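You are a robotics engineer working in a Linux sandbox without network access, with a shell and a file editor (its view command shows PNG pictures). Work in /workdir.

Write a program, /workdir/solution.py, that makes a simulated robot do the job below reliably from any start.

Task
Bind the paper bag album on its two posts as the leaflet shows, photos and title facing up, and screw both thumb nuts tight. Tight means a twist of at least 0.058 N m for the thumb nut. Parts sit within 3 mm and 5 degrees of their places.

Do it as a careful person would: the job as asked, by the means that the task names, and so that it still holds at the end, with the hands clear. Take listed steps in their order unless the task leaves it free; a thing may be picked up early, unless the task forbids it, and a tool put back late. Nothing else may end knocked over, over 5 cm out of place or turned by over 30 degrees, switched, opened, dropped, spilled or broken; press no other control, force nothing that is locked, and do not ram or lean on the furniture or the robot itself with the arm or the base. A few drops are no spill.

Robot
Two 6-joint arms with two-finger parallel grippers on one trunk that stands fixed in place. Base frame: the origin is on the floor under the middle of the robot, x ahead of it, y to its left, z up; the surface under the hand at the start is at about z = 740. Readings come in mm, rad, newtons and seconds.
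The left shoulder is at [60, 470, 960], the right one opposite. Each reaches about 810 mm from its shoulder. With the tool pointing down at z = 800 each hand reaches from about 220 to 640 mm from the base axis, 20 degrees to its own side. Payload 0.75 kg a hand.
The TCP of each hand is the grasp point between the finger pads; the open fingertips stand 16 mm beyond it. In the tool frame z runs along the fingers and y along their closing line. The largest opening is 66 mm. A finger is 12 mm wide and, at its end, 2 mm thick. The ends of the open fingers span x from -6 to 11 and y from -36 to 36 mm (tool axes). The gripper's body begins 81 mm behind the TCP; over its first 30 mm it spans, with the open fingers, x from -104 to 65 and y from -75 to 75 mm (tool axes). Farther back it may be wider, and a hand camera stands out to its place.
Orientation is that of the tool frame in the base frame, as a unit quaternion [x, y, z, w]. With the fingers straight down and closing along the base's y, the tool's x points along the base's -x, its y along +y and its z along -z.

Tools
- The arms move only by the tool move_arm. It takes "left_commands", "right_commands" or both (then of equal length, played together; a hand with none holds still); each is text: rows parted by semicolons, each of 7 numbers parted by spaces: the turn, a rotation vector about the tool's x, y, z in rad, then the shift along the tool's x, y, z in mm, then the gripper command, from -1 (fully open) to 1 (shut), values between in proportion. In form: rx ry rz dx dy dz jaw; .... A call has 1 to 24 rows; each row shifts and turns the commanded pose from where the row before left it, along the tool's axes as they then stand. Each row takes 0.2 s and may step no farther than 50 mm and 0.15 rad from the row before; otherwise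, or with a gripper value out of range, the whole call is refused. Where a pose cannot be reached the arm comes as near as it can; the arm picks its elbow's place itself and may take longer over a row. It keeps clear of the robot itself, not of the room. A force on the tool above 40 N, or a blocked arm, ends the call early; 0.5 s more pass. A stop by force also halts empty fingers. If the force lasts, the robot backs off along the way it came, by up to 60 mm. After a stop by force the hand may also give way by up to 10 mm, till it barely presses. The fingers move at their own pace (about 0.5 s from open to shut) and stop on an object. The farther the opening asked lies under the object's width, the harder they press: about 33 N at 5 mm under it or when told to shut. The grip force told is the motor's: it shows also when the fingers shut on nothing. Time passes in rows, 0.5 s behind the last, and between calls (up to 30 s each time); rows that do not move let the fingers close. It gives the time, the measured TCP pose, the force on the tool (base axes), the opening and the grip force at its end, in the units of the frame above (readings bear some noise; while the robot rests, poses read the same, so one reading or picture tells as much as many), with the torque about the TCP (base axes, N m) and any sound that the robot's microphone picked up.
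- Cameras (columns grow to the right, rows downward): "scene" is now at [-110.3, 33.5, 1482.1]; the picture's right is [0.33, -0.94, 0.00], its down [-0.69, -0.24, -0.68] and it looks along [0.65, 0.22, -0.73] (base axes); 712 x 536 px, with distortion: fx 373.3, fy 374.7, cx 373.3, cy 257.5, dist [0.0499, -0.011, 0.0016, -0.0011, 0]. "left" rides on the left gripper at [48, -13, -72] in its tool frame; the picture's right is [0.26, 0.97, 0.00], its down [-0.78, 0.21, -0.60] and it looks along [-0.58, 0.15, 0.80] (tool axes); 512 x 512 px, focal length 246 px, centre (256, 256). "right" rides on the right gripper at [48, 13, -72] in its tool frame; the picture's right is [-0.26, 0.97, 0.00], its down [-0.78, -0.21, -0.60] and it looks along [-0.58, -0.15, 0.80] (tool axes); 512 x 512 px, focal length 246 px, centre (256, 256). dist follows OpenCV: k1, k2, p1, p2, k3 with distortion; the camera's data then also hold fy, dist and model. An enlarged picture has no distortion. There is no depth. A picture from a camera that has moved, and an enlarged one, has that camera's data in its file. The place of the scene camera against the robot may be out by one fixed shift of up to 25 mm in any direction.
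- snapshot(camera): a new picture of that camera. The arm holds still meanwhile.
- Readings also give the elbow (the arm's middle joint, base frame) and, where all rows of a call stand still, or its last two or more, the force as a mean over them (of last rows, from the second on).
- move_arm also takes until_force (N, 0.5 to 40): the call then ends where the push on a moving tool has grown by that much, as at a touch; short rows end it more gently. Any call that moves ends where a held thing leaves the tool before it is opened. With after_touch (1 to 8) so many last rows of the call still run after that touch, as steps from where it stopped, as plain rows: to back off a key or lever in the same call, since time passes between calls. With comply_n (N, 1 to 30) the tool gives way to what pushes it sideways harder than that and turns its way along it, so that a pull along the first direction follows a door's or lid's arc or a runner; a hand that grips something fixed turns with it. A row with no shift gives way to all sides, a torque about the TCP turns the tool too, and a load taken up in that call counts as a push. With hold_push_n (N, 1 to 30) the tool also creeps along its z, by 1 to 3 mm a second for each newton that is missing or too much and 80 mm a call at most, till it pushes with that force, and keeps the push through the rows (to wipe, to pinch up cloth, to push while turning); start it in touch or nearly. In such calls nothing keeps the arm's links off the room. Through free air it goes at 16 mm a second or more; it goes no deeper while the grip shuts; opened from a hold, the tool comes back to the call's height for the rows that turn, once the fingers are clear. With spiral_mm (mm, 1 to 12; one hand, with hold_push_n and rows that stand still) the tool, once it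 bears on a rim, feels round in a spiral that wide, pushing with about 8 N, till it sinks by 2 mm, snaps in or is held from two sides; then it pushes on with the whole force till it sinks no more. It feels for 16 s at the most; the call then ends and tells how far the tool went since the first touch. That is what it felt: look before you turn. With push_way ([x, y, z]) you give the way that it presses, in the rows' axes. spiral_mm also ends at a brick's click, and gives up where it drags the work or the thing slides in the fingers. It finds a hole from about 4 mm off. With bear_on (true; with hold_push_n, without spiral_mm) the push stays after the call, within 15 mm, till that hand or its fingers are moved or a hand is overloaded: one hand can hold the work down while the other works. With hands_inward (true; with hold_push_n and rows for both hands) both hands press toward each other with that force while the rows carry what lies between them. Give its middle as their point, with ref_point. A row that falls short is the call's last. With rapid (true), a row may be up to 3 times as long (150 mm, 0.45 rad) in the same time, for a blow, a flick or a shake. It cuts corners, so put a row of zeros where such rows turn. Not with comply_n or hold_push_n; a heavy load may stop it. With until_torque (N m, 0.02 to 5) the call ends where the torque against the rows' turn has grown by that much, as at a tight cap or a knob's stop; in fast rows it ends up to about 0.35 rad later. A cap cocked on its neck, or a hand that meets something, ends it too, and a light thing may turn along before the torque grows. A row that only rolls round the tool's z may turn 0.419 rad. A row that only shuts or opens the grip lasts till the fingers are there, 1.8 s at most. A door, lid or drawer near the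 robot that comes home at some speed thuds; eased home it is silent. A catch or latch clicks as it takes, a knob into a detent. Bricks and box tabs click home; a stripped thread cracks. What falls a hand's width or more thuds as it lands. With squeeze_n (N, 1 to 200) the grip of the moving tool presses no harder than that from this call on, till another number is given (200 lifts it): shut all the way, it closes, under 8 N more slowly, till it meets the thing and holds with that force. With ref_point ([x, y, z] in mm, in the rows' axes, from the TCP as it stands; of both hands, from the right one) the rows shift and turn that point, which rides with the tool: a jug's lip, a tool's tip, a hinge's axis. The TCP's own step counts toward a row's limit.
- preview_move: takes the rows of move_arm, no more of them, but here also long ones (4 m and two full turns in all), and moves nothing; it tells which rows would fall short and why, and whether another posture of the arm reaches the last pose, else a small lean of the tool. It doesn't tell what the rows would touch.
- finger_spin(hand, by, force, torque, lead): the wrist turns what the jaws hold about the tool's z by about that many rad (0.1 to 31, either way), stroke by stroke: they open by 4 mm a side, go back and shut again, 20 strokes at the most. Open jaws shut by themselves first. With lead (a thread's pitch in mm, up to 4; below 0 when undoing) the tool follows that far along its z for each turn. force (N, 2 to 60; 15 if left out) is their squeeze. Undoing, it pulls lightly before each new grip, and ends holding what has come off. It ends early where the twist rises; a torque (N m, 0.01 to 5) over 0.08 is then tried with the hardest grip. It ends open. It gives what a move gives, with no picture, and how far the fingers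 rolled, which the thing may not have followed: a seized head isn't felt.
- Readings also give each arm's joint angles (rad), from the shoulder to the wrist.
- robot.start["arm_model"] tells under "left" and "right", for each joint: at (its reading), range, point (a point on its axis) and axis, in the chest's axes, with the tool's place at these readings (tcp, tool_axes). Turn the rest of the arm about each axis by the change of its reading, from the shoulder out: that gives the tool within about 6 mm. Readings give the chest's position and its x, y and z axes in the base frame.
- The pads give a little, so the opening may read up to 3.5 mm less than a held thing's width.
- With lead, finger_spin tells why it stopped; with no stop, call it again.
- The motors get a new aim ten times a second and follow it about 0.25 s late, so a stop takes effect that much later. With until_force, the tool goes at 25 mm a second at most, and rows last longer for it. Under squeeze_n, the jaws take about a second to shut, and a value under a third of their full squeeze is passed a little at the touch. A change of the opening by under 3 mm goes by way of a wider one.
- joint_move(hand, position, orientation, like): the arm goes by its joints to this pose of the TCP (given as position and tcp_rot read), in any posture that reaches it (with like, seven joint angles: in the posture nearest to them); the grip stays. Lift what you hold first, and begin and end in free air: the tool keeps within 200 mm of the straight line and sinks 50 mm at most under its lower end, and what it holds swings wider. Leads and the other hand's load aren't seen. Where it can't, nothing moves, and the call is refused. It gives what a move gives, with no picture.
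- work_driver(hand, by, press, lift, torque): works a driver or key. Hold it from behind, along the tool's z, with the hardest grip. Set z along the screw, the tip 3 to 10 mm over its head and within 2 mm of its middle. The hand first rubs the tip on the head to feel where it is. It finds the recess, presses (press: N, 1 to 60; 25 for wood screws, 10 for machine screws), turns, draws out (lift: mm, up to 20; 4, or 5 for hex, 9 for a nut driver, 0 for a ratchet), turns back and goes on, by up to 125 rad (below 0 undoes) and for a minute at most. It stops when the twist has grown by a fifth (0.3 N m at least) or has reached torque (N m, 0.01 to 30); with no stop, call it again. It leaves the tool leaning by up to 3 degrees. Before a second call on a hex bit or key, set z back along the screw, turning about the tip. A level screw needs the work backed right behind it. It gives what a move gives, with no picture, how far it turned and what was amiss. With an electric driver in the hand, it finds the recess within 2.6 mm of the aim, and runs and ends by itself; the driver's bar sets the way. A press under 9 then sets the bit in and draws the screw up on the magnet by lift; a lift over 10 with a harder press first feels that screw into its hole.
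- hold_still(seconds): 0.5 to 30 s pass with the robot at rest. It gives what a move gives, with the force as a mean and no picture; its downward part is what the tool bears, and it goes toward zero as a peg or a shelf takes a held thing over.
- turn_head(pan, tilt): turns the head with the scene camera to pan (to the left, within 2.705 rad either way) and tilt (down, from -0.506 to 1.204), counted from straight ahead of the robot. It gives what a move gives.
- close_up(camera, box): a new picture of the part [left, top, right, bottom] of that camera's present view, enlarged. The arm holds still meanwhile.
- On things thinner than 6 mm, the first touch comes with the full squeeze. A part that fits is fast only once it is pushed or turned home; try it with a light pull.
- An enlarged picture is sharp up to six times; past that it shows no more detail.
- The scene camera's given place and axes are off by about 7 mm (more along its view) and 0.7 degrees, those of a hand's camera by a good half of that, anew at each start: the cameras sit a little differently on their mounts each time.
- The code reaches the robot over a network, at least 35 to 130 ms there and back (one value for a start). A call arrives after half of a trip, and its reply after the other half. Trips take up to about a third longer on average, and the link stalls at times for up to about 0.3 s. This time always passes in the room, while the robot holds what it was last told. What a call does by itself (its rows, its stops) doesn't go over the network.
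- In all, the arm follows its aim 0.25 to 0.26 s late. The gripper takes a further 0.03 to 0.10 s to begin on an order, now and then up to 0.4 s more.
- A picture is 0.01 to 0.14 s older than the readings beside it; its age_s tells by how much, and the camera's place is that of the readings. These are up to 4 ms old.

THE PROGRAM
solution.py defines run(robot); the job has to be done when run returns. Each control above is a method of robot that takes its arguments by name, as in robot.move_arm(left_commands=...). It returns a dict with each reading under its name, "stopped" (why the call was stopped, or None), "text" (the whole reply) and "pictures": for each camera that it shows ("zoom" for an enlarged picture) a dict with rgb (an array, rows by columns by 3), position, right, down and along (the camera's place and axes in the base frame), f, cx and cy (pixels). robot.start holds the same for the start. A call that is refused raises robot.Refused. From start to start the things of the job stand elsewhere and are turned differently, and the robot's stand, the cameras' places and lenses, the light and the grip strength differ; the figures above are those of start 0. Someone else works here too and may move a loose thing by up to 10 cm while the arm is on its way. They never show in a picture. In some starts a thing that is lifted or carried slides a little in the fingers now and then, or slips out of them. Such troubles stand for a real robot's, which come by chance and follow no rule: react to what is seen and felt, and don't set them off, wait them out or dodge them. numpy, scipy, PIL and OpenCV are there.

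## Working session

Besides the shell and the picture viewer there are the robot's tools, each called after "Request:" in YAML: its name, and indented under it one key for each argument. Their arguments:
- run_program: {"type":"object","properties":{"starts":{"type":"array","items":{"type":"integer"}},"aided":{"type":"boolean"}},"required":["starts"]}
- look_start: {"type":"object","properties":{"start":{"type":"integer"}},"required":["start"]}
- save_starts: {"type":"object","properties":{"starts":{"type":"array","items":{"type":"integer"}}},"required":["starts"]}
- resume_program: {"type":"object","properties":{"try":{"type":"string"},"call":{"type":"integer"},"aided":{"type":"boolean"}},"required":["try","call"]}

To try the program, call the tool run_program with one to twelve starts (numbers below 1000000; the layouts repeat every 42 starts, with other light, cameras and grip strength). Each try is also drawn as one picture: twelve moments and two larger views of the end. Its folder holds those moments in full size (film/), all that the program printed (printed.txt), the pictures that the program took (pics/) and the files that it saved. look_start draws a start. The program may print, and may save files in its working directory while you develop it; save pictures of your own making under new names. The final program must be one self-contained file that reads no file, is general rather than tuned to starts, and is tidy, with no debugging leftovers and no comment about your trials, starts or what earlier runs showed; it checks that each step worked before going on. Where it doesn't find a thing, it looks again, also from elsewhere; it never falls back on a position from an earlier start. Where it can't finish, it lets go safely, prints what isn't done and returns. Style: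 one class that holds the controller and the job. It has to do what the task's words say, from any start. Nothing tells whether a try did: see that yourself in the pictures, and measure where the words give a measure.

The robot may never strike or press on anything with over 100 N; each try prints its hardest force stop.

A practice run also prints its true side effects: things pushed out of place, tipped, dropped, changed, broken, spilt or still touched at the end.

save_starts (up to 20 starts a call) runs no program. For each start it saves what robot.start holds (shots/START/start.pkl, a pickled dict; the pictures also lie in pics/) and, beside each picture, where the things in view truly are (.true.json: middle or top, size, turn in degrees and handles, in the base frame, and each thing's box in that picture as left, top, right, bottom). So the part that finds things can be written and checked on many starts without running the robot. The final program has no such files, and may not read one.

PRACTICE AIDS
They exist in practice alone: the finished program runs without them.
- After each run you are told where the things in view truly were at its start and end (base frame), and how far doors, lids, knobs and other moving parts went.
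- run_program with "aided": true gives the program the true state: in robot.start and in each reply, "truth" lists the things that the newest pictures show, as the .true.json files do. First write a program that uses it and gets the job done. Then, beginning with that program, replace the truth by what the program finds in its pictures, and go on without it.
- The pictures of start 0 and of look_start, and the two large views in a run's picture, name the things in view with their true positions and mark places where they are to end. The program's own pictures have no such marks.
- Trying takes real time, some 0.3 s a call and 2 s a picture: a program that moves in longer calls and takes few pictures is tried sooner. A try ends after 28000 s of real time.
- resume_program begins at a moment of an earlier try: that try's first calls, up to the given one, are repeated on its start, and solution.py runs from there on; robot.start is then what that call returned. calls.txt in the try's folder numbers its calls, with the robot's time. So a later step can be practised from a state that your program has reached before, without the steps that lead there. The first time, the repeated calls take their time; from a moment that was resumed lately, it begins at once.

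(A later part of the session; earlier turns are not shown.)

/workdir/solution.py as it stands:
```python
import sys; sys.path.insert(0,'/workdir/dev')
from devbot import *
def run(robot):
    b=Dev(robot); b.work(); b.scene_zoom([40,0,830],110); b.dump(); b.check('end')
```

Request:
run_program:
  starts: [679,681,682,686,688,691,693,695,698,703,705,713]
  aided: true

```text
start 679: the program ran to its end; ended at 1284 s after 746 calls; force stops 0; side effects: bind nut2 on the floor; picture: runs/044_start679/film.png
truly, at the start (base frame, mm): paper bag page middle [521.0, -105.0, 819.0], turned -180.0 degrees; spacer strip middle [520.0, 295.0, 770.0], turned -90.0 degrees; paper bag page middle [347.0, -105.0, 819.0], turned -180.0 degrees; spacer strip middle [398.0, 406.0, 760.0], turned 18.0 degrees; paper bag page middle [463.0, -105.0, 819.0], turned -180.0 degrees; spacer strip middle [380.0, 254.0, 760.0], turned -112.0 degrees; paper bag page middle [405.0, -105.0, 819.0], turned -180.0 degrees; spacer strip middle [589.0, 407.0, 760.0], turned -168.0 degrees; floral front cover middle [582.0, -105.0, 822.0], turned -23.0 degrees; thumb nut middle [318.0, 35.0, 765.0], turned -150.0 degrees; thumb nut middle [284.0, 98.0, 747.0], turned 92.0 degrees; post-bound back cover middle [505.0, 130.0, 826.0], turned -90.0 degrees; binding project board middle [465.0, 130.0, 774.0], turned -90.0 degrees
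truly, at the end (base frame, mm): paper bag page middle [472.0, 136.0, 810.0], turned -84.0 degrees; spacer strip middle [465.0, 187.0, 836.0], turned 95.0 degrees; paper bag page middle [471.0, 136.0, 818.0], turned -85.0 degrees; spacer strip middle [465.0, 187.0, 820.0], turned -85.0 degrees; paper bag page middle [471.0, 136.0, 826.0], turned -85.0 degrees; spacer strip middle [466.0, 187.0, 812.0], turned 95.0 degrees; paper bag page middle [470.0, 135.0, 834.0], turned -85.0 degrees; spacer strip middle [466.0, 187.0, 828.0], turned -85.0 degrees; floral front cover middle [471.0, 135.0, 840.0], turned -85.0 degrees; thumb nut middle [501.0, 190.0, 848.0], turned 71.0 degrees
Not done: the near nut (no loose nut was found within reach).

start 681: the program ran to its end; ended at 1348 s after 659 calls; force stops 0; side effects: none; picture: runs/044_start681/film.png
truly, at the start (base frame, mm): paper bag page middle [571.0, -205.0, 819.0], turned -180.0 degrees; spacer strip middle [584.0, 327.0, 760.0], turned -9.0 degrees; paper bag page middle [397.0, -205.0, 819.0], turned -180.0 degrees; spacer strip middle [575.0, 178.0, 760.0], turned 30.0 degrees; paper bag page middle [513.0, -205.0, 819.0], turned -180.0 degrees; spacer strip middle [393.0, 158.0, 760.0], turned 178.0 degrees; paper bag page middle [455.0, -205.0, 819.0], turned -180.0 degrees; spacer strip middle [393.0, 332.0, 760.0], turned -150.0 degrees; floral front cover middle [632.0, -205.0, 822.0], turned -18.0 degrees; thumb nut middle [532.0, -70.0, 765.0], turned -135.0 degrees; thumb nut middle [630.0, 324.0, 765.0], turned 168.0 degrees; post-bound back cover middle [555.0, 30.0, 826.0], turned -90.0 degrees; binding project board middle [515.0, 30.0, 774.0], turned -90.0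 degrees
truly, at the end (base frame, mm): paper bag page middle [556.0, 30.0, 810.0], turned -90.0 degrees; spacer strip middle [555.0, 83.0, 836.0], turned 90.0 degrees; paper bag page middle [556.0, 30.0, 818.0], turned -89.0 degrees; spacer strip middle [556.0, 82.0, 820.0], turned 91.0 degrees; paper bag page middle [556.0, 30.0, 826.0], turned -89.0 degrees; spacer strip middle [556.0, 82.0, 812.0], turned 89.0 degrees; paper bag page middle [555.0, 31.0, 834.0], turned -90.0 degrees; spacer strip middle [556.0, 82.0, 828.0], turned 90.0 degrees; floral front cover middle [555.0, 31.0, 840.0], turned -90.0 degrees; thumb nut middle [521.0, 82.0, 848.0], turned -50.0 degrees; thumb nut middle [591.0, 82.0, 848.0], turned 138.0 degrees

start 682: the program ran to its end; ended at 1239 s after 666 calls; force stops 0; side effects: none; picture: runs/044_start682/film.png
truly, at the start (base frame, mm): paper bag page middle [471.0, -105.0, 819.0], turned -180.0 degrees; spacer strip middle [328.0, 115.0, 760.0], turned 128.0 degrees; paper bag page middle [297.0, -105.0, 819.0], turned -180.0 degrees; spacer strip middle [307.0, 214.0, 760.0], turned 138.0 degrees; paper bag page middle [413.0, -105.0, 819.0], turned -180.0 degrees; spacer strip middle [498.0, 427.0, 760.0], turned -178.0 degrees; paper bag page middle [355.0, -105.0, 819.0], turned -180.0 degrees; spacer strip middle [322.0, 433.0, 760.0], turned 70.0 degrees; floral front cover middle [532.0, -105.0, 822.0], turned -20.0 degrees; thumb nut middle [289.0, 326.0, 765.0], turned 58.0 degrees; post-bound back cover middle [455.0, 130.0, 826.0], turned -90.0 degrees; binding project board middle [415.0, 130.0, 774.0], turned -90.0 degrees
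truly, at the end (base frame, mm): paper bag page middle [455.0, 129.0, 810.0], turned -91.0 degrees; spacer strip middle [456.0, 182.0, 812.0], turned 89.0 degrees; paper bag page middle [455.0, 130.0, 818.0], turned -91.0 degrees; spacer strip middle [457.0, 182.0, 820.0], turned -91.0 degrees; paper bag page middle [455.0, 130.0, 826.0], turned -91.0 degrees; spacer strip middle [457.0, 182.0, 836.0], turned -90.0 degrees; paper bag page middle [455.0, 130.0, 834.0], turned -90.0 degrees; spacer strip middle [457.0, 182.0, 828.0], turned -90.0 degrees; floral front cover middle [456.0, 131.0, 840.0], turned -90.0 degrees; thumb nut middle [491.0, 181.0, 848.0], turned 138.0 degrees; thumb nut middle [421.0, 182.0, 848.0], turned -157.0 degrees; cloth middle [624.0, 633.0, 746.0], its own corners [[486.0, 735.0, 743.0], [485.0, 528.0, 745.0], [775.0, 553.0, 741.0], [762.0, 691.0, 741.0]], 59% lying open

start 686: the program ran to its end; ended at 1306 s after 658 calls; force stops 0; side effects: none; picture: runs/044_start686/film.png
truly, at the start (base frame, mm): paper bag page middle [521.0, -305.0, 819.0], turned -180.0 degrees; spacer strip middle [593.0, -199.0, 760.0], turned 60.0 degrees; paper bag page middle [347.0, -305.0, 819.0], turned -180.0 degrees; spacer strip middle [379.0, 90.0, 760.0], turned 88.0 degrees; paper bag page middle [463.0, -305.0, 819.0], turned -180.0 degrees; spacer strip middle [381.0, -4.0, 760.0], turned -90.0 degrees; paper bag page middle [405.0, -305.0, 819.0], turned -180.0 degrees; spacer strip middle [363.0, 166.0, 760.0], turned -20.0 degrees; floral front cover middle [582.0, -305.0, 822.0], turned -21.0 degrees; thumb nut middle [362.0, -47.0, 765.0], turned -149.0 degrees; thumb nut middle [558.0, 65.0,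 765.0], turned -122.0 degrees; post-bound back cover middle [505.0, -70.0, 826.0], turned -90.0 degrees; binding project board middle [465.0, -70.0, 774.0], turned -90.0 degrees
truly, at the end (base frame, mm): paper bag page middle [505.0, -69.0, 810.0], turned -90.0 degrees; spacer strip middle [505.0, -18.0, 836.0], turned -91.0 degrees; paper bag page middle [504.0, -69.0, 818.0], turned -90.0 degrees; spacer strip middle [505.0, -17.0, 828.0], turned -91.0 degrees; paper bag page middle [505.0, -69.0, 826.0], turned -90.0 degrees; spacer strip middle [504.0, -18.0, 812.0], turned -90.0 degrees; paper bag page middle [503.0, -69.0, 834.0], turned -91.0 degrees; spacer strip middle [504.0, -17.0, 820.0], turned 89.0 degrees; floral front cover middle [505.0, -69.0, 840.0], turned -90.0 degrees; thumb nut middle [540.0, -17.0, 848.0], turned 13.0 degrees; thumb nut middle [470.0, -17.0, 848.0], turned -128.0 degrees

start 688: the program ran to its end; ended at 1404 s after 703 calls; force stops 0; side effects: none; picture: runs/044_start688/film.png
truly, at the start (base frame, mm): paper bag page middle [521.0, -155.0, 819.0], turned -180.0 degrees; spacer strip middle [350.0, -41.0, 760.0], turned 77.0 degrees; paper bag page middle [347.0, -155.0, 819.0], turned -180.0 degrees; spacer strip middle [416.0, 372.0, 760.0], turned 27.0 degrees; paper bag page middle [463.0, -155.0, 819.0], turned -180.0 degrees; spacer strip middle [328.0, 285.0, 760.0], turned 23.0 degrees; paper bag page middle [405.0, -155.0, 819.0], turned -180.0 degrees; spacer strip middle [413.0, 170.0, 760.0], turned -81.0 degrees; floral front cover middle [582.0, -155.0, 822.0], turned -19.0 degrees; thumb nut middle [536.0, 199.0, 765.0], turned -84.0 degrees; post-bound back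 cover middle [505.0, 80.0, 826.0], turned -90.0 degrees; binding project board middle [465.0, 80.0, 774.0], turned -90.0 degrees
truly, at the end (base frame, mm): paper bag page middle [471.0, 86.0, 810.0], turned -85.0 degrees; spacer strip middle [466.0, 138.0, 836.0], turned 95.0 degrees; paper bag page middle [471.0, 86.0, 818.0], turned -85.0 degrees; spacer strip middle [467.0, 138.0, 828.0], turned -85.0 degrees; paper bag page middle [472.0, 86.0, 826.0], turned -85.0 degrees; spacer strip middle [467.0, 138.0, 820.0], turned -85.0 degrees; paper bag page middle [472.0, 86.0, 834.0], turned -85.0 degrees; spacer strip middle [467.0, 138.0, 812.0], turned -85.0 degrees; floral front cover middle [472.0, 86.0, 840.0], turned -85.0 degrees; thumb nut middle [501.0, 140.0, 848.0], turned 98.0 degrees; thumb nut middle [432.0, 134.0, 848.0], turned 66.0 degrees

start 691: the program ran to its end; ended at 1261 s after 669 calls; force stops 0; side effects: none; picture: runs/044_start691/film.png
truly, at the start (base frame, mm): paper bag page middle [521.0, -255.0, 819.0], turned -180.0 degrees; spacer strip middle [618.0, 83.0, 760.0], turned 172.0 degrees; paper bag page middle [347.0, -255.0, 819.0], turned -180.0 degrees; spacer strip middle [520.0, 192.0, 770.0], turned -90.0 degrees; paper bag page middle [463.0, -255.0, 819.0], turned -180.0 degrees; spacer strip middle [339.0, 94.0, 760.0], turned -35.0 degrees; paper bag page middle [405.0, -255.0, 819.0], turned -180.0 degrees; spacer strip middle [416.0, 269.0, 760.0], turned 137.0 degrees; floral front cover middle [582.0, -255.0, 822.0], turned -17.0 degrees; thumb nut middle [462.0, 131.0, 765.0], turned -100.0 degrees; thumb nut middle [531.0, 244.0, 765.0], turned -126.0 degrees; post-bound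 back cover middle [505.0, -20.0, 826.0], turned -90.0 degrees; binding project board middle [465.0, -20.0, 774.0], turned -90.0 degrees
truly, at the end (base frame, mm): paper bag page middle [505.0, -20.0, 810.0], turned -91.0 degrees; spacer strip middle [506.0, 31.0, 836.0], turned 90.0 degrees; paper bag page middle [506.0, -20.0, 818.0], turned -90.0 degrees; spacer strip middle [505.0, 31.0, 820.0], turned -90.0 degrees; paper bag page middle [505.0, -21.0, 826.0], turned -90.0 degrees; spacer strip middle [506.0, 32.0, 812.0], turned -91.0 degrees; paper bag page middle [507.0, -21.0, 834.0], turned -90.0 degrees; spacer strip middle [505.0, 31.0, 828.0], turned 90.0 degrees; floral front cover middle [505.0, -20.0, 840.0], turned -90.0 degrees; thumb nut middle [541.0, 31.0, 848.0], turned -89.0 degrees; thumb nut middle [471.0, 32.0, 848.0], turned -95.0 degrees; cloth middle [674.0, 483.0, 746.0], its own corners [[536.0, 585.0, 743.0], [535.0, 378.0, 745.0], [825.0, 403.0, 741.0], [812.0, 541.0, 741.0]], 59% lying open

start 693: the program ran to its end; ended at 1272 s after 639 calls; force stops 0; side effects: none; picture: runs/044_start693/film.png
truly, at the start (base frame, mm): paper bag page middle [571.0, -155.0, 819.0], turned -180.0 degrees; spacer strip middle [576.0, 315.0, 760.0], turned 159.0 degrees; paper bag page middle [397.0, -155.0, 819.0], turned -180.0 degrees; spacer strip middle [394.0, 148.0, 760.0], turned -133.0 degrees; paper bag page middle [513.0, -155.0, 819.0], turned -180.0 degrees; spacer strip middle [368.0, 288.0, 760.0], turned 161.0 degrees; paper bag page middle [455.0, -155.0, 819.0], turned -180.0 degrees; spacer strip middle [489.0, 267.0, 760.0], turned 7.0 degrees; floral front cover middle [632.0, -155.0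, 822.0], turned -18.0 degrees; thumb nut middle [586.0, 201.0, 765.0], turned -78.0 degrees; thumb nut middle [543.0, 188.0, 765.0], turned -49.0 degrees; post-bound back cover middle [555.0, 80.0, 826.0], turned -90.0 degrees; binding project board middle [515.0, 80.0, 774.0], turned -90.0 degrees
truly, at the end (base frame, mm): paper bag page middle [555.0, 80.0, 810.0], turned -91.0 degrees; spacer strip middle [556.0, 133.0, 836.0], turned 89.0 degrees; paper bag page middle [557.0, 80.0, 818.0], turned -89.0 degrees; spacer strip middle [555.0, 132.0, 812.0], turned 89.0 degrees; paper bag page middle [555.0, 81.0, 826.0], turned -91.0 degrees; spacer strip middle [555.0, 132.0, 828.0], turned 90.0 degrees; paper bag page middle [555.0, 81.0, 834.0], turned -91.0 degrees; spacer strip middle [555.0, 132.0, 820.0], turned 90.0 degrees; floral front cover middle [555.0, 81.0, 840.0], turned -90.0 degrees; thumb nut middle [520.0, 132.0, 848.0], turned 19.0 degrees; thumb nut middle [590.0, 132.0, 848.0], turned 170.0 degrees

start 695: the program ran to its end; ended at 1180 s after 628 calls; force stops 0; side effects: none; picture: runs/044_start695/film.png
truly, at the start (base frame, mm): paper bag page middle [521.0, -205.0, 819.0], turned -180.0 degrees; spacer strip middle [549.0, 165.0, 760.0], turned -171.0 degrees; paper bag page middle [347.0, -205.0, 819.0], turned -180.0 degrees; spacer strip middle [336.0, 178.0, 760.0], turned -140.0 degrees; paper bag page middle [463.0, -205.0, 819.0], turned -180.0 degrees; spacer strip middle [426.0, 358.0, 760.0], turned -75.0 degrees; paper bag page middle [405.0, -205.0, 819.0], turned -180.0 degrees; spacer strip middle [431.0, 223.0, 760.0], turned -180.0 degrees; floral front cover middle [582.0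, -205.0, 822.0], turned -22.0 degrees; thumb nut middle [405.0, 116.0, 765.0], turned -107.0 degrees; thumb nut middle [344.0, 65.0, 765.0], turned -80.0 degrees; post-bound back cover middle [505.0, 30.0, 826.0], turned -90.0 degrees; binding project board middle [465.0, 30.0, 774.0], turned -90.0 degrees
truly, at the end (base frame, mm): paper bag page middle [505.0, 30.0, 810.0], turned -90.0 degrees; spacer strip middle [505.0, 81.0, 836.0], turned -91.0 degrees; paper bag page middle [505.0, 30.0, 818.0], turned -90.0 degrees; spacer strip middle [506.0, 82.0, 812.0], turned 90.0 degrees; paper bag page middle [506.0, 30.0, 826.0], turned -90.0 degrees; spacer strip middle [506.0, 82.0, 828.0], turned 90.0 degrees; paper bag page middle [506.0, 30.0, 834.0], turned -90.0 degrees; spacer strip middle [506.0, 82.0, 820.0], turned 90.0 degrees; floral front cover middle [504.0, 29.0, 840.0], turned -91.0 degrees; thumb nut middle [471.0, 81.0, 848.0], turned -82.0 degrees; thumb nut middle [541.0, 81.0, 848.0], turned 41.0 degrees; cloth middle [674.0, 533.0, 746.0], its own corners [[536.0, 635.0, 743.0], [535.0, 428.0, 745.0], [825.0, 453.0, 741.0], [812.0, 591.0, 741.0]], 59% lying open

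start 698: the program ran to its end; ended at 1159 s after 638 calls; force stops 0; side effects: none; picture: runs/044_start698/film.png
truly, at the start (base frame, mm): paper bag page middle [521.0, -155.0, 819.0], turned -180.0 degrees; spacer strip middle [360.0, 262.0, 760.0], turned -60.0 degrees; paper bag page middle [347.0, -155.0, 819.0], turned -180.0 degrees; spacer strip middle [328.0, 98.0, 760.0], turned 149.0 degrees; paper bag page middle [463.0, -155.0, 819.0], turned -180.0 degrees; spacer strip middle [510.0, 297.0, 760.0], turned 25.0 degrees; paper bag page middle [405.0, -155.0, 819.0], turned -180.0 degrees; spacer strip middle [588.0, 384.0, 760.0], turned 177.0 degrees; floral front cover middle [582.0, -155.0, 822.0], turned -21.0 degrees; thumb nut middle [364.0, -75.0, 765.0], turned -6.0 degrees; thumb nut middle [576.0, 181.0, 765.0], turned -120.0 degrees; post-bound back cover middle [505.0, 80.0, 826.0], turned -90.0 degrees; binding project board middle [465.0, 80.0, 774.0], turned -90.0 degrees
truly, at the end (base frame, mm): paper bag page middle [508.0, 82.0, 813.0], turned -92.0 degrees; spacer strip middle [510.0, 133.0, 825.0], turned -93.0 degrees; paper bag page middle [509.0, 82.0, 821.0], turned -92.0 degrees; spacer strip middle [510.0, 134.0, 817.0], turned 88.0 degrees; paper bag page middle [508.0, 82.0, 829.0], turned -92.0 degrees; spacer strip middle [510.0, 134.0, 833.0], turned -92.0 degrees; paper bag page middle [507.0, 81.0, 837.0], turned -93.0 degrees; spacer strip middle [510.0, 133.0, 841.0], turned -93.0 degrees; floral front cover middle [507.0, 82.0, 843.0], turned -92.0 degrees; thumb nut middle [545.0, 131.0, 853.0], turned 178.0 degrees; thumb nut middle [334.0, 269.0, 765.0], turned 20.0 degrees
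Not done: the far nut, the near nut (a post was not seen).

start 703: the program ran to its end; ended at 1276 s after 653 calls; force stops 0; side effects: none; picture: runs/044_start703/film.png
truly, at the start (base frame, mm): paper bag page middle [521.0, -105.0, 819.0], turned -180.0 degrees; spacer strip middle [521.0, 419.0, 760.0], turned -164.0 degrees; paper bag page middle [347.0, -105.0, 819.0], turned -180.0 degrees; spacer strip middle [520.0, 342.0, 770.0], turned -90.0 degrees; paper bag page middle [463.0, -105.0, 819.0], turned -180.0 degrees; spacer strip middle [416.0, 436.0, 760.0], turned -59.0 degrees; paper bag page middle [405.0, -105.0, 819.0], turned -180.0 degrees; spacer strip middle [385.0, 144.0, 760.0], turned -8.0 degrees; floral front cover middle [582.0, -105.0, 822.0], turned -22.0 degrees; thumb nut middle [355.0, -11.0, 765.0], turned 61.0 degrees; thumb nut middle [488.0, 242.0, 765.0], turned 105.0 degrees; post-bound back cover middle [505.0, 130.0, 826.0], turned -90.0 degrees; binding project board middle [465.0, 130.0, 774.0], turned -90.0 degrees
truly, at the end (base frame, mm): paper bag page middle [507.0, 130.0, 810.0], turned -90.0 degrees; spacer strip middle [507.0, 182.0, 828.0], turned -90.0 degrees; paper bag page middle [508.0, 130.0, 818.0], turned -90.0 degrees; spacer strip middle [507.0, 181.0, 820.0], turned 90.0 degrees; paper bag page middle [507.0, 129.0, 826.0], turned -90.0 degrees; spacer strip middle [508.0, 182.0, 836.0], turned 90.0 degrees; paper bag page middle [507.0, 130.0, 834.0], turned -90.0 degrees; spacer strip middle [507.0, 182.0, 812.0], turned -90.0 degrees; floral front cover middle [507.0, 129.0, 840.0], turned -90.0 degrees; thumb nut middle [542.0, 181.0, 848.0], turned -98.0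 degrees; thumb nut middle [472.0, 181.0, 848.0], turned -108.0 degrees

start 705: the program ran to its end; ended at 1433 s after 726 calls; force stops 0; side effects: none; picture: runs/044_start705/film.png
truly, at the start (base frame, mm): paper bag page middle [571.0, -255.0, 819.0], turned -180.0 degrees; spacer strip middle [372.0, 114.0, 760.0], turned -165.0 degrees; paper bag page middle [397.0, -255.0, 819.0], turned -180.0 degrees; spacer strip middle [510.0, 88.0, 760.0], turned -115.0 degrees; paper bag page middle [513.0, -255.0, 819.0], turned -180.0 degrees; spacer strip middle [492.0, 265.0, 760.0], turned 177.0 degrees; paper bag page middle [455.0, -255.0, 819.0], turned -180.0 degrees; spacer strip middle [665.0, 232.0, 760.0], turned -3.0 degrees; floral front cover middle [632.0, -255.0, 822.0], turned -23.0 degrees; thumb nut middle [429.0, -96.0, 765.0], turned -52.0 degrees; thumb nut middle [427.0, 116.0, 765.0], turned 120.0 degrees; post-bound back cover middle [555.0, -20.0, 826.0], turned -90.0 degrees; binding project board middle [515.0, -20.0, 774.0], turned -90.0 degrees
truly, at the end (base frame, mm): paper bag page middle [555.0, -21.0, 810.0], turned -91.0 degrees; spacer strip middle [556.0, 32.0, 828.0], turned 90.0 degrees; paper bag page middle [556.0, -20.0, 818.0], turned -91.0 degrees; spacer strip middle [556.0, 31.0, 820.0], turned -90.0 degrees; paper bag page middle [555.0, -20.0, 826.0], turned -91.0 degrees; spacer strip middle [556.0, 32.0, 812.0], turned -91.0 degrees; paper bag page middle [555.0, -20.0, 834.0], turned -90.0 degrees; spacer strip middle [556.0, 32.0, 836.0], turned 90.0 degrees; floral front cover middle [555.0, -20.0, 840.0], turned -90.0 degrees; thumb nut middle [521.0, 32.0, 848.0],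 turned 80.0 degrees; thumb nut middle [591.0, 31.0, 848.0], turned 127.0 degrees

start 713: the program ran to its end; ended at 1173 s after 628 calls; force stops 0; side effects: none; picture: runs/044_start713/film.png
truly, at the start (base frame, mm): paper bag page middle [521.0, -255.0, 819.0], turned -180.0 degrees; spacer strip middle [370.0, 129.0, 760.0], turned 114.0 degrees; paper bag page middle [347.0, -255.0, 819.0], turned -180.0 degrees; spacer strip middle [318.0, 248.0, 760.0], turned 4.0 degrees; paper bag page middle [463.0, -255.0, 819.0], turned -180.0 degrees; spacer strip middle [375.0, -6.0, 760.0], turned 124.0 degrees; paper bag page middle [405.0, -255.0, 819.0], turned -180.0 degrees; spacer strip middle [521.0, 240.0, 760.0], turned 141.0 degrees; floral front cover middle [582.0, -255.0, 822.0], turned -22.0 degrees; thumb nut middle [334.0, 57.0, 765.0], turned -74.0 degrees; thumb nut middle [353.0, 307.0, 765.0], turned -90.0 degrees; post-bound back cover middle [505.0, -20.0, 826.0], turned -90.0 degrees; binding project board middle [465.0, -20.0, 774.0], turned -90.0 degrees
truly, at the end (base frame, mm): paper bag page middle [506.0, -21.0, 810.0], turned -90.0 degrees; spacer strip middle [506.0, 32.0, 812.0], turned 90.0 degrees; paper bag page middle [506.0, -20.0, 818.0], turned -90.0 degrees; spacer strip middle [506.0, 32.0, 820.0], turned -90.0 degrees; paper bag page middle [505.0, -20.0, 826.0], turned -90.0 degrees; spacer strip middle [506.0, 32.0, 836.0], turned 90.0 degrees; paper bag page middle [505.0, -20.0, 834.0], turned -90.0 degrees; spacer strip middle [505.0, 32.0, 828.0], turned 90.0 degrees; floral front cover middle [505.0, -21.0, 840.0], turned -90.0 degrees; thumb nut middle [541.0, 31.0, 848.0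], turned 130.0 degrees; thumb nut middle [471.0, 31.0, 848.0], turned 156.0 degrees; cloth middle [674.0, 483.0, 746.0], its own corners [[536.0, 585.0, 743.0], [535.0, 378.0, 745.0], [825.0, 403.0, 741.0], [812.0, 541.0, 741.0]], 59% lying open
```

```bash
cd /workdir; cp /tmp/sol_043.py solution.py; grep -H "TROUBLE\|NOT THERE\|MISSED\|STOP\|SOUND\|DRAGGED\|STIRRED" runs/044_*/out.txt | cut -c6-150 | head -40; echo; sed -n 1,60p runs/044_start679/out.txt | grep -v "look " | cut -c1-200
```

```text
044_start679/out.txt:493 SOUND ['heard: thud']
044_start679/out.txt:493 STOP stopped in row 3 (left hand): the held thing left the tool; the commanded pose is now the measured one t: 839.2 | l
044_start679/out.txt:494 TROUBLE RuntimeError('a part slipped out of the left hand') send:428 < follow:449 < travel:871 < set_nut:1858 < fasten:1
044_start679/out.txt:594   NOT THERE
044_start679/out.txt:640 TROUBLE RuntimeError('no loose nut was found within reach') fetch:1745 < fasten:1979
044_start679/out.txt:690 TROUBLE RuntimeError('no loose nut was found within reach') fetch:1745 < fasten:1979
044_start679/out.txt:738 TROUBLE RuntimeError('no loose nut was found within reach') fetch:1745 < fasten:1979
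044_start679/out.txt:743 TROUBLE RuntimeError('no loose nut was found within reach') fetch:1745 < fasten:1979
044_start691/out.txt:244 STOP stopped in row 4 (left hand): the held thing left the tool; the commanded pose is now the measured one t: 363.6 | l
044_start691/out.txt:245   DRAGGED [0.55 1.56 7.23] 0.0
044_start691/out.txt:247   MISSED
044_start698/out.txt:446 TROUBLE RuntimeError('a nut did not come tight') fasten:1986
044_start698/out.txt:522 TROUBLE RuntimeError('a post was not seen') fix_post:1840 < set_nut:1863 < fasten:1980
044_start698/out.txt:558 TROUBLE RuntimeError('a post was not seen') fix_post:1840 < set_nut:1863 < fasten:1980
044_start698/out.txt:591 TROUBLE RuntimeError('a post was not seen') fix_post:1840 < set_nut:1863 < fasten:1980
044_start698/out.txt:628 TROUBLE RuntimeError('a post was not seen') fix_post:1840 < set_nut:1863 < fasten:1980
044_start703/out.txt:182   NOT THERE

0 STEP prepare (0,) t 0.0 real 0
7   squares True [1. 0. 0.]
7   BEARINGS [473.31 134.37   0.  ] 0.0 []
11   survey n[-182, -32, 746] n[-148, -95, 764] s[-85, 124, 760] s[55, 165, 770] s[124, 277, 760] s[-67, 276, 760]
12   jaws 66.0 -> 65.9 0.0 dt 4.0
14   squares True [0. 0. 0.]
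16   squares False [0. 0. 0.]
18   squares True [0. 0. 0.]
25   jaws 66.0 -> 65.9 0.0 dt 0.8
27   squares False [0. 0. 0.]
29   squares False [0. 0. 0.]
31   squares False [0. 0. 0.]
33   squares True [0. 0. 0.]
37   squares True [0. 0. 0.]
39 CHECK prepare
39 STEP free_nuts (0,) t 56.9 real 64
43   survey n[-182, -32, 746] n[-148, -95, 764] s[-85, 124, 760] s[55, 165, 770] s[124, 277, 760] s[-67, 276, 760]
46   see_nut (array([-181.  ,  -31.49,  746.5 ]), array([0., 0., 1.]), np.float32(1.5))
49   see_nut (array([-147.64,  -94.69,  764.5 ]), array([0., 0., 1.]), np.float32(1.44))
49   DRAW? [] False
49 CHECK free_nuts
49 STEP bind_sheet (0, 0) t 67.6 real 81
52   posts fit 0.57 [ 4.87 51.85 74.94 51.89]
52   uppermost cover
53   jaws 30 -> 29.9 0.0 dt 1.3
57   settle 1.20 in 1
58   jaws 0 -> 6.5 33.6 dt 0.9
64   holes fit 0.70 moved [ 3.98  0.85  0.19  3.93 -1.6   0.54] rel [  4.82 -12.48  23.31   4.7  -15.13  23.64]
65   settle 1.13 in 1
66   holes fit 0.73 moved [-0.22  0.03  0.48 -0.22 -0.07  0.6 ] rel [ 0.75  0.06  9.84  0.68 -0.25  9.44]
69   settle 0.67 in 3
72   holes fit 0.74 moved [-0.01 -0.08  0.02 -0.01 -0.14  0.03] rel [ 0.91  0.24 -1.03  0.84  0.21 -0.98]
73   jaws 14 -> 13.7 0.6 dt 1.0
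75   posts fit 0.61 [ 4.55 51.46 74.57 51.49]
75   uppermost page
75 CHECK bind_sheet0
75 STEP bind_strip (4, 0) t 104.1 real 117
75   plan strip8 left 0.9 final [-84.95 124.05 760.  ] tool [-0.26  0.1  -0.96] skew 0.00
79   jaws 23.0 -> 23.4 0.1 dt 1.4
82   loose fit 0.79 share 1.00 [-84.95 123.96 760.  ] moved [ 0.   -0.09  0.  ] 0.0
83   settle 1.48 in 0
84   settle 1.28 in 0
```

```bash
cd /workdir; awk '/STEP fasten \(1, 0\)/{f=1} f{print; n++} n>95{exit}' runs/044_start698/out.txt | cut -c1-210
```

```text
271 STEP fasten (1, 0) t 422.1 real 468
271   plan nut6 left 0.8 final [-101.51 -155.05  764.5 ] tool [-0.   -0.5  -0.87] skew 0.00
275   jaws 25.0 -> 24.7 0.0 dt 2.6
278 look left True 1.4 [ 0.29  0.07 -1.02]
279   loose fit 0.46 share 0.85 [-100.97 -154.68  764.5 ] moved [0.54 0.37 0.  ] 0.0
280   settle 1.13 in 0
281   settle 0.87 in 0
283   jaws 0 -> 17.7 11.7 dt 1.4
289 look left True -0.4 [0.05 0.01 0.83]
290   settle 0.97 in 1
291   post moved [-0.22 -0.25  0.  ]
291   held nut [ 0.17 -0.53  0.1 ] rel [ 55.02  -0.01  13.25 -14.8    0.1   13.25]
293   settle 0.47 in 2
296   held nut [-0.02  0.03 -0.01] rel [69.82  0.87  3.44 -0.    0.97  3.44]
297   jaws 28 -> 27.6 0.0 dt 1.7
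298   stroke left 90 [ 0.34  0.06 -0.94]
299   jaws 27 -> 27.6 0.0 dt 1.0
302 look left True -0.7 [-0.15 -0.08  0.12]
303   settle 0.39 in 0
308   light False [ 0.71 -1.59 -2.26]
312   light False [ 0.21 -1.37 -2.27]
316   light False [ 0.45 -2.37 -2.17]
320   light False [ 0.21 -2.25 -1.99]
324   light False [ 0.8  -3.09 -2.27]
328   light False [ 0.1  -3.51 -2.21]
332   light False [-0.12 -3.67 -2.32]
336   light False [ 0.46 -4.13 -2.12]
340   light False [ 0.19 -4.88 -2.15]
344   light False [ 0.01 -5.63 -1.99]
348   light False [-0.5  -5.58 -1.61]
352   light False [-0.62 -6.21 -1.45]
356   light False [-0.6  -7.07 -1.57]
360   light False [-0.83 -7.57 -1.42]
364   light False [-0.52 -7.98 -1.8 ]
368   light False [-0.94 -8.57 -1.65]
372   light False [-0.96 -8.89 -1.7 ]
376   light False [-0.64 -9.53 -1.7 ]
380   light False [ 0.   -9.78 -1.58]
384   light False [  0.02 -10.12  -1.73]
388   light False [ -0.26 -10.36  -1.55]
392   light False [ -0.5  -11.37  -1.4 ]
396   light False [  0.6  -12.03  -1.9 ]
400   light False [ -0.92 -11.75  -1.77]
404   light False [ -0.04 -12.44  -1.93]
408   light False [  0.28 -12.87  -2.21]
412   light True [  0.66 -13.26  -2.25]
416   light True [  1.34 -12.96  -2.29]
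424   hard True [  0.58 -12.99  -2.14]
432   hard True [  3.33 -12.64   2.94]
440   hard True [  3.24 -13.06   2.85]
441   jaws 27 -> 26.8 0.6 dt 0.8
445 look left True 5.1 [0.06 0.42 0.28]
446   nut height None [0.2]
446   TRUE [([80.0, 51.0, 853.0], [846.0, 860.0], 2), ([43.0, 1.0, 829.0], [803.0, 856.0], 2)]
446 TROUBLE RuntimeError('a nut did not come tight') fasten:1986
447   TRUTH page[43, 2, 813] y-92 t2; strip[45, 53, 825] y-93 t2; page[44, 2, 821] y-92 t2; strip[45, 54, 817] y88 t2; page[43, 2, 829] y-92 t2; strip[45, 54, 833] y-92 t2; page[42, 1, 837] y-93 t2; strip[45, 5
448 STEP fasten (1, 1) t 859.0 real 1803
450 look left True -0.3 [-0.24 -0.4  -0.54]
451   nut height None [0.48]
451   TRUE [([80.0, 51.0, 853.0], [846.0, 860.0], 2), ([43.0, 1.0, 829.0], [803.0, 856.0], 2)]
455   survey n[111, 101, 764]
457 look left True -2.5 [-0.06 -0.11  0.15]
459 look left True 2.3 [-0.23  0.32  0.4 ]
461 look left True 3.8 [-0.13  0.65 -0.6 ]
462   see_nut None
465 look right True 5.9 [-0.37  0.68 -0.05]
468 look left False 0.0 [0. 0. 0.]
470 look left True 3.1 [-0.73 -0.24  0.26]
473 look right True 3.5 [ 0.03  0.36 -0.06]
475 look right True 3.9 [-0.47 -0.52 -0.42]
477 look right True 9.0 [-0.14  0.86  0.67]
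480 look left True 0.6 [ 0.38 -0.14  0.12]
482 look left True -1.1 [0.03 0.06 0.07]
484 look left True 2.3 [-0.38 -0.06 -0.41]
485   see_nut None
487 look left True 4.4 [0.48 0.27 0.04]
488   see_nut (array([116.06,  67.9 , 767.  ]), array([1., 0., 0.]), np.float32(1.36))
492 look right True -0.5 [ 0.8  -0.53  0.37]
493   see_nut (array([ 89.35,  75.16, 767.  ]), array([ 0.46, -0.89,  0.  ]), np.float32(1.34))
497 look left True -1.6 [ 0.22 -0.17  0.34]
498   see_nut None
500 look left True -0.7 [-0.11 -0.18 -0.32]
501   see_nut None
503 look left True -1.9 [-0.06  0.23  0.56]
504   see_nut None
506 look left True 4.8 [-0.27  0.36 -0.13]
507   see_nut None
507   plan nut12 left 0.8 final [110.52 101.2  764.5 ] tool [ 0.09 -0.49 -0.87] skew 0.00
508   jaws 25.0 -> 25.5 0.1 dt 4.0
510 look left True -6.1 [0.58 0.24 0.09]
511   loose fit 0.49 share 1.00 [111.18 101.2  764.5 ] moved [0.66 0.   0.  ] 0.0
512   settle 1.04 in 0
513   settle 0.53 in 0
515   jaws 0 -> 17.7 11.3 dt 1.3
520 look left True 6.1 [-0.57  0.06 -0.58]
521   settle 0.49 in 1
```

```bash
cd /workdir; cmp solution.py /tmp/sol_043.py; wc -l src/*; cat src/80_nuts*
```

```text
   115 src/00_head.py
    31 src/05_init.py
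   203 src/10_arm.py
   234 src/20_see.py
   246 src/30_plan.py
   211 src/40_match.py
   247 src/45_survey.py
   120 src/50_grip.py
    73 src/60_hold.py
   118 src/70_sheets.py
   161 src/75_loose.py
    54 src/78_board.py
   160 src/80_nuts.py
    70 src/90_job.py
  2043 total
# The height of a nut's middle when it rests on a post's tip, when it has sunk to the thread, and when it is tight.
PERCHED, STARTED, SEATED, LEAD = TIPS + 6.5, TIPS + 2.8, TIPS - 2.3, 0.8
# While it is turned: the pads' height, how much lower they are told to go to touch the cover and to press it,
# and the step of a stroke.
GRIPPED, TOUCH, PRESS, STEP = TIPS - 0.5, 4.0, 11.0, np.pi / 36
#FUNC
class Part:
    # --------------------------------------------------------------- the nuts

    def fix_post(self, view, index):
        tip = self.posts[index]
        pixels, fit = self.sightings(view, self.post_outline(view, tip, TIPS - self.top), tip, 3.5, 1)
        if fit.sum() < 0.25:
            raise Trouble('a post was not seen')
        self.posts[index] = at_height(view, pixels[0], TIPS)

    def fix_nut(self, arm, view):
        """Finds where the held nut is, by the hand's own camera."""
        nut, coarse = self.carried(arm), shrunk(view, 2)
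        pixels, fit = self.sightings(coarse, self.outline_of(coarse, nut), nut.middle, 6, 1)
        if fit.sum() < 0.2:
            raise Trouble('the held nut was not seen')
        self.attach(arm, changed(nut, middle=at_height(coarse, pixels[0], nut.middle[2])))

    def set_nut(self, arm, index, axes):
        """Lowers the held nut onto a post, till it rests on the thread; once there, it is not lifted again."""
        back = -17 * unit((axes @ arm.held.axes.T)[:, 0] * [1, 1, 0])

        def over(z, aside=0):
            return part('nut', np.r_[self.posts[index, :2], z] + aside, axes)

        self.travel(arm, self.solve(arm, *tool_for(over(PERCHED + 14, back), arm.held)))
        for attempt in range(5):
            self.look(arm)
            self.align(arm, over(PERCHED, back), within=2.5, above=(4, 10), tries=2)
            view = self.zoom(arm, [self.posts[index], self.carried(arm).middle], 15)
            self.fix_post(view, index)
            self.fix_nut(arm, view)
            if self.bore(view, changed(self.carried(arm), axes=DOWN @ axes)) > 0.3:
                raise Trouble('the held nut is upside down')
            self.align(arm, over(PERCHED), within=0.6, above=(3.5, 9), tries=8)
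            self.lower(arm, STARTED - 0.5)
            for slide in range(4):
                self.lower(arm, STARTED - 1.5)
                self.fix_nut(arm, self.zoom(arm, [self.carried(arm).middle], 15))
                miss = self.carried(arm).middle - over(STARTED).middle
                if norm(miss[:2]) < 1.3 and miss[2] < 2.2 or norm(miss[:2]) > 3.5 or slide == 3:
                    break
                self.glide(arm, self.pose(arm)[0] - miss * [1, 1, 0] - Z, pace=0.1, learn=False)
            if norm(miss[:2]) < 3.5:
                if miss[2] > 2.2:
                    self.stir(arm, -miss * [1, 1, 0])
                return self.release(arm, 28)
            self.glide(arm, self.pose(arm)[0] + 12 * Z, pace=0.2, learn=False)
        raise Trouble('a nut did not go onto its post')

    def stir(self, arm, shift):
        """Moves the held nut round a small circle, pressing lightly, so that it sinks if it is perched on the post's tip."""
        tcp, axes = self.pose(arm)
        circle = np.vstack([about(Z, np.linspace(0, 8, 30)) @ (1.8 * X), np.zeros(3)])
        self.follow(arm, self.solve(arm, tcp + shift + circle - 2.5 * Z, axes + np.zeros((31, 1, 1))), 0.03, learn=False)

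    def on_thread(self, arm):
        """Whether the hand's load is a nut that may have caught on a post."""
        miss = self.carried(arm).middle - self.posts
        return arm.held.kind == 'nut' and norm(miss[:, :2]).min() < 3.5 and miss[0, 2] < 6

    def plan_stroke(self, middle, without):
        """The arm, and the tool's axes along the handiest stroke that turns a nut down."""
        found = []
        for tilt in np.radians([20, -20, 28, -28, -32, 36, -36, -40, 44, -44, -51]):
            axes = about(Z, -STEP * np.arange(108)) @ about(X, np.pi) @ about(Y, tilt)
            tcp = middle - axes @ PAD
            for arm in self.arms:
                cost = self.reach_cost(arm, tcp, axes, 28, without)
                cost[1:][abs(np.diff(self.solve(arm, tcp, axes), axis=0)).max(1) > 0.25] = np.inf
                for length in (9, 13, 18):
                    worst = np.lib.stride_tricks.sliding_window_view(cost, length + 1).max(1)
                    first = worst.argmin()
                    found.append((np.log(length) - 1.2 * abs(tilt) - 0.12 * worst[first], arm, axes[first:first + length + 1]))
        worth, arm, axes = max(found, key=lambda each: each[0])
        if not np.isfinite(worth):
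            raise Trouble('a nut cannot be turned from anywhere')
        return arm, axes

    def turn_nut(self, arm, middle, axes, hard):
        """One stroke and the way back, with the fingertips on the cover.

        It tells whether the nut stood still, which shows as its ribs pry the fingers open.
        """
        def postures(depth, some):
            return self.solve(arm, middle - np.outer(depth, Z) - some @ PAD, some)

        widths, depth = [self.grasp(arm, 10)], PRESS + 3 * hard
        if widths[0] > 19.5:
            widths = [self.grasp(arm, 18)]
        if not 14 < widths[0] < 20:
            raise Trouble('a nut is not on its post')
        if hard:
            self.follow(arm, postures(depth, axes[:1]), learn=False)
            widths = [self.set_jaws(arm, 0, 3, squeeze_n=200)]
        for some in np.array_split(axes[1:], 3 if hard else 1):
            self.follow(arm, postures(depth, some), 0.5 if hard else 0.9, learn=False)
            widths.append(self.width(arm))
        self.set_jaws(arm, 27, 1)
        back = axes[np.r_[len(axes) - 1:-1:-1, 0, 0]]
        self.follow(arm, postures(np.r_[np.zeros(len(axes)), TOUCH / 2, TOUCH], back), 1.15, learn=False)
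        return np.ptp(widths) > 0.55

    def screw_nut(self, index, turns):
        """Runs a nut down its post with a light grip, then turns it with the hardest; tells whether it came fast."""
        middle = np.r_[self.posts[index, :2], GRIPPED]
        arm, axes = self.plan_stroke(middle, ['post%d' % index, 'stack'])
        self.park(self.other(arm))
        self.set_jaws(arm, 27, 1)
        tcp = middle - axes[0] @ PAD
        self.travel(arm, self.solve(arm, tcp + 32 * Z, axes[0]))
        self.look(arm)
        self.glide(arm, tcp + 18 * Z, axes[0], pace=0.4)
        self.settle(arm, tcp + 18 * Z, axes[0], np.zeros(3), 1.5, (-3, 3), tries=3)
        self.glide(arm, tcp - TOUCH * Z, axes[0], pace=0.2, learn=False)
        light, still, lead = round(turns * 2 * np.pi / STEP / (len(axes) - 1)), 0, np.zeros(3)
        for count in range(light + 24):
            lead = np.clip(lead + 0.4 * (middle - self.slopes(arm, PAD)[1]) * [1, 1, 0], -8, 8)
            if count < light:
                self.turn_nut(arm, middle + lead, axes, False)
            else:
                still = still + 1 if self.turn_nut(arm, middle + lead, axes[:10], True) else 0
            if still == 3:
                break
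        self.release(arm, 27)
        self.take_up(arm)
        return still == 3

    def nut_height(self, index):
        """The height of the nut on a post, as a slanting look shows it; None if there is no nut."""
        nut = part('nut', [*self.posts[index, :2], SEATED + 2])
        arm, _ = self.look_at([nut.middle + 7 * Z], 150, ['post0', 'post1'], unit(Z + 0.9 * Y))
        if arm is None:
            raise Trouble('a post cannot be looked at')
        view = shrunk(self.zoom(arm, [nut.middle], 25), 2)
        pixels, fit = self.sightings(view, self.outline_of(view, nut), nut.middle, 6, 1)
        if fit.sum() < 0.3:
            return None
        way = rays(view, pixels[0])
        middle = view.p + way * ((nut.middle - view.p)[:2] @ way[:2]) / (way[:2] @ way[:2])
        return middle[2] if norm((middle - nut.middle)[:2]) < 3 else None

    def fasten(self, index, again):
        """Puts a nut on a post and screws it tight."""
        height = self.nut_height(index) if again else None
        if height is None:
            arm, placed = self.fetch(part('nut', [*self.posts[index, :2], STARTED]), 1 + index)
            self.set_nut(arm, index, placed.axes)
            height = STARTED
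        self.things['post%d' % index] = box([*self.posts[index, :2], TIPS], [9, 9, 10])
        firm = self.screw_nut(index, (height - SEATED) / LEAD + 0.6)
        height = self.nut_height(index)
        if not firm or height is None or height > SEATED + 2.5:
            raise Trouble('a nut did not come tight')
```

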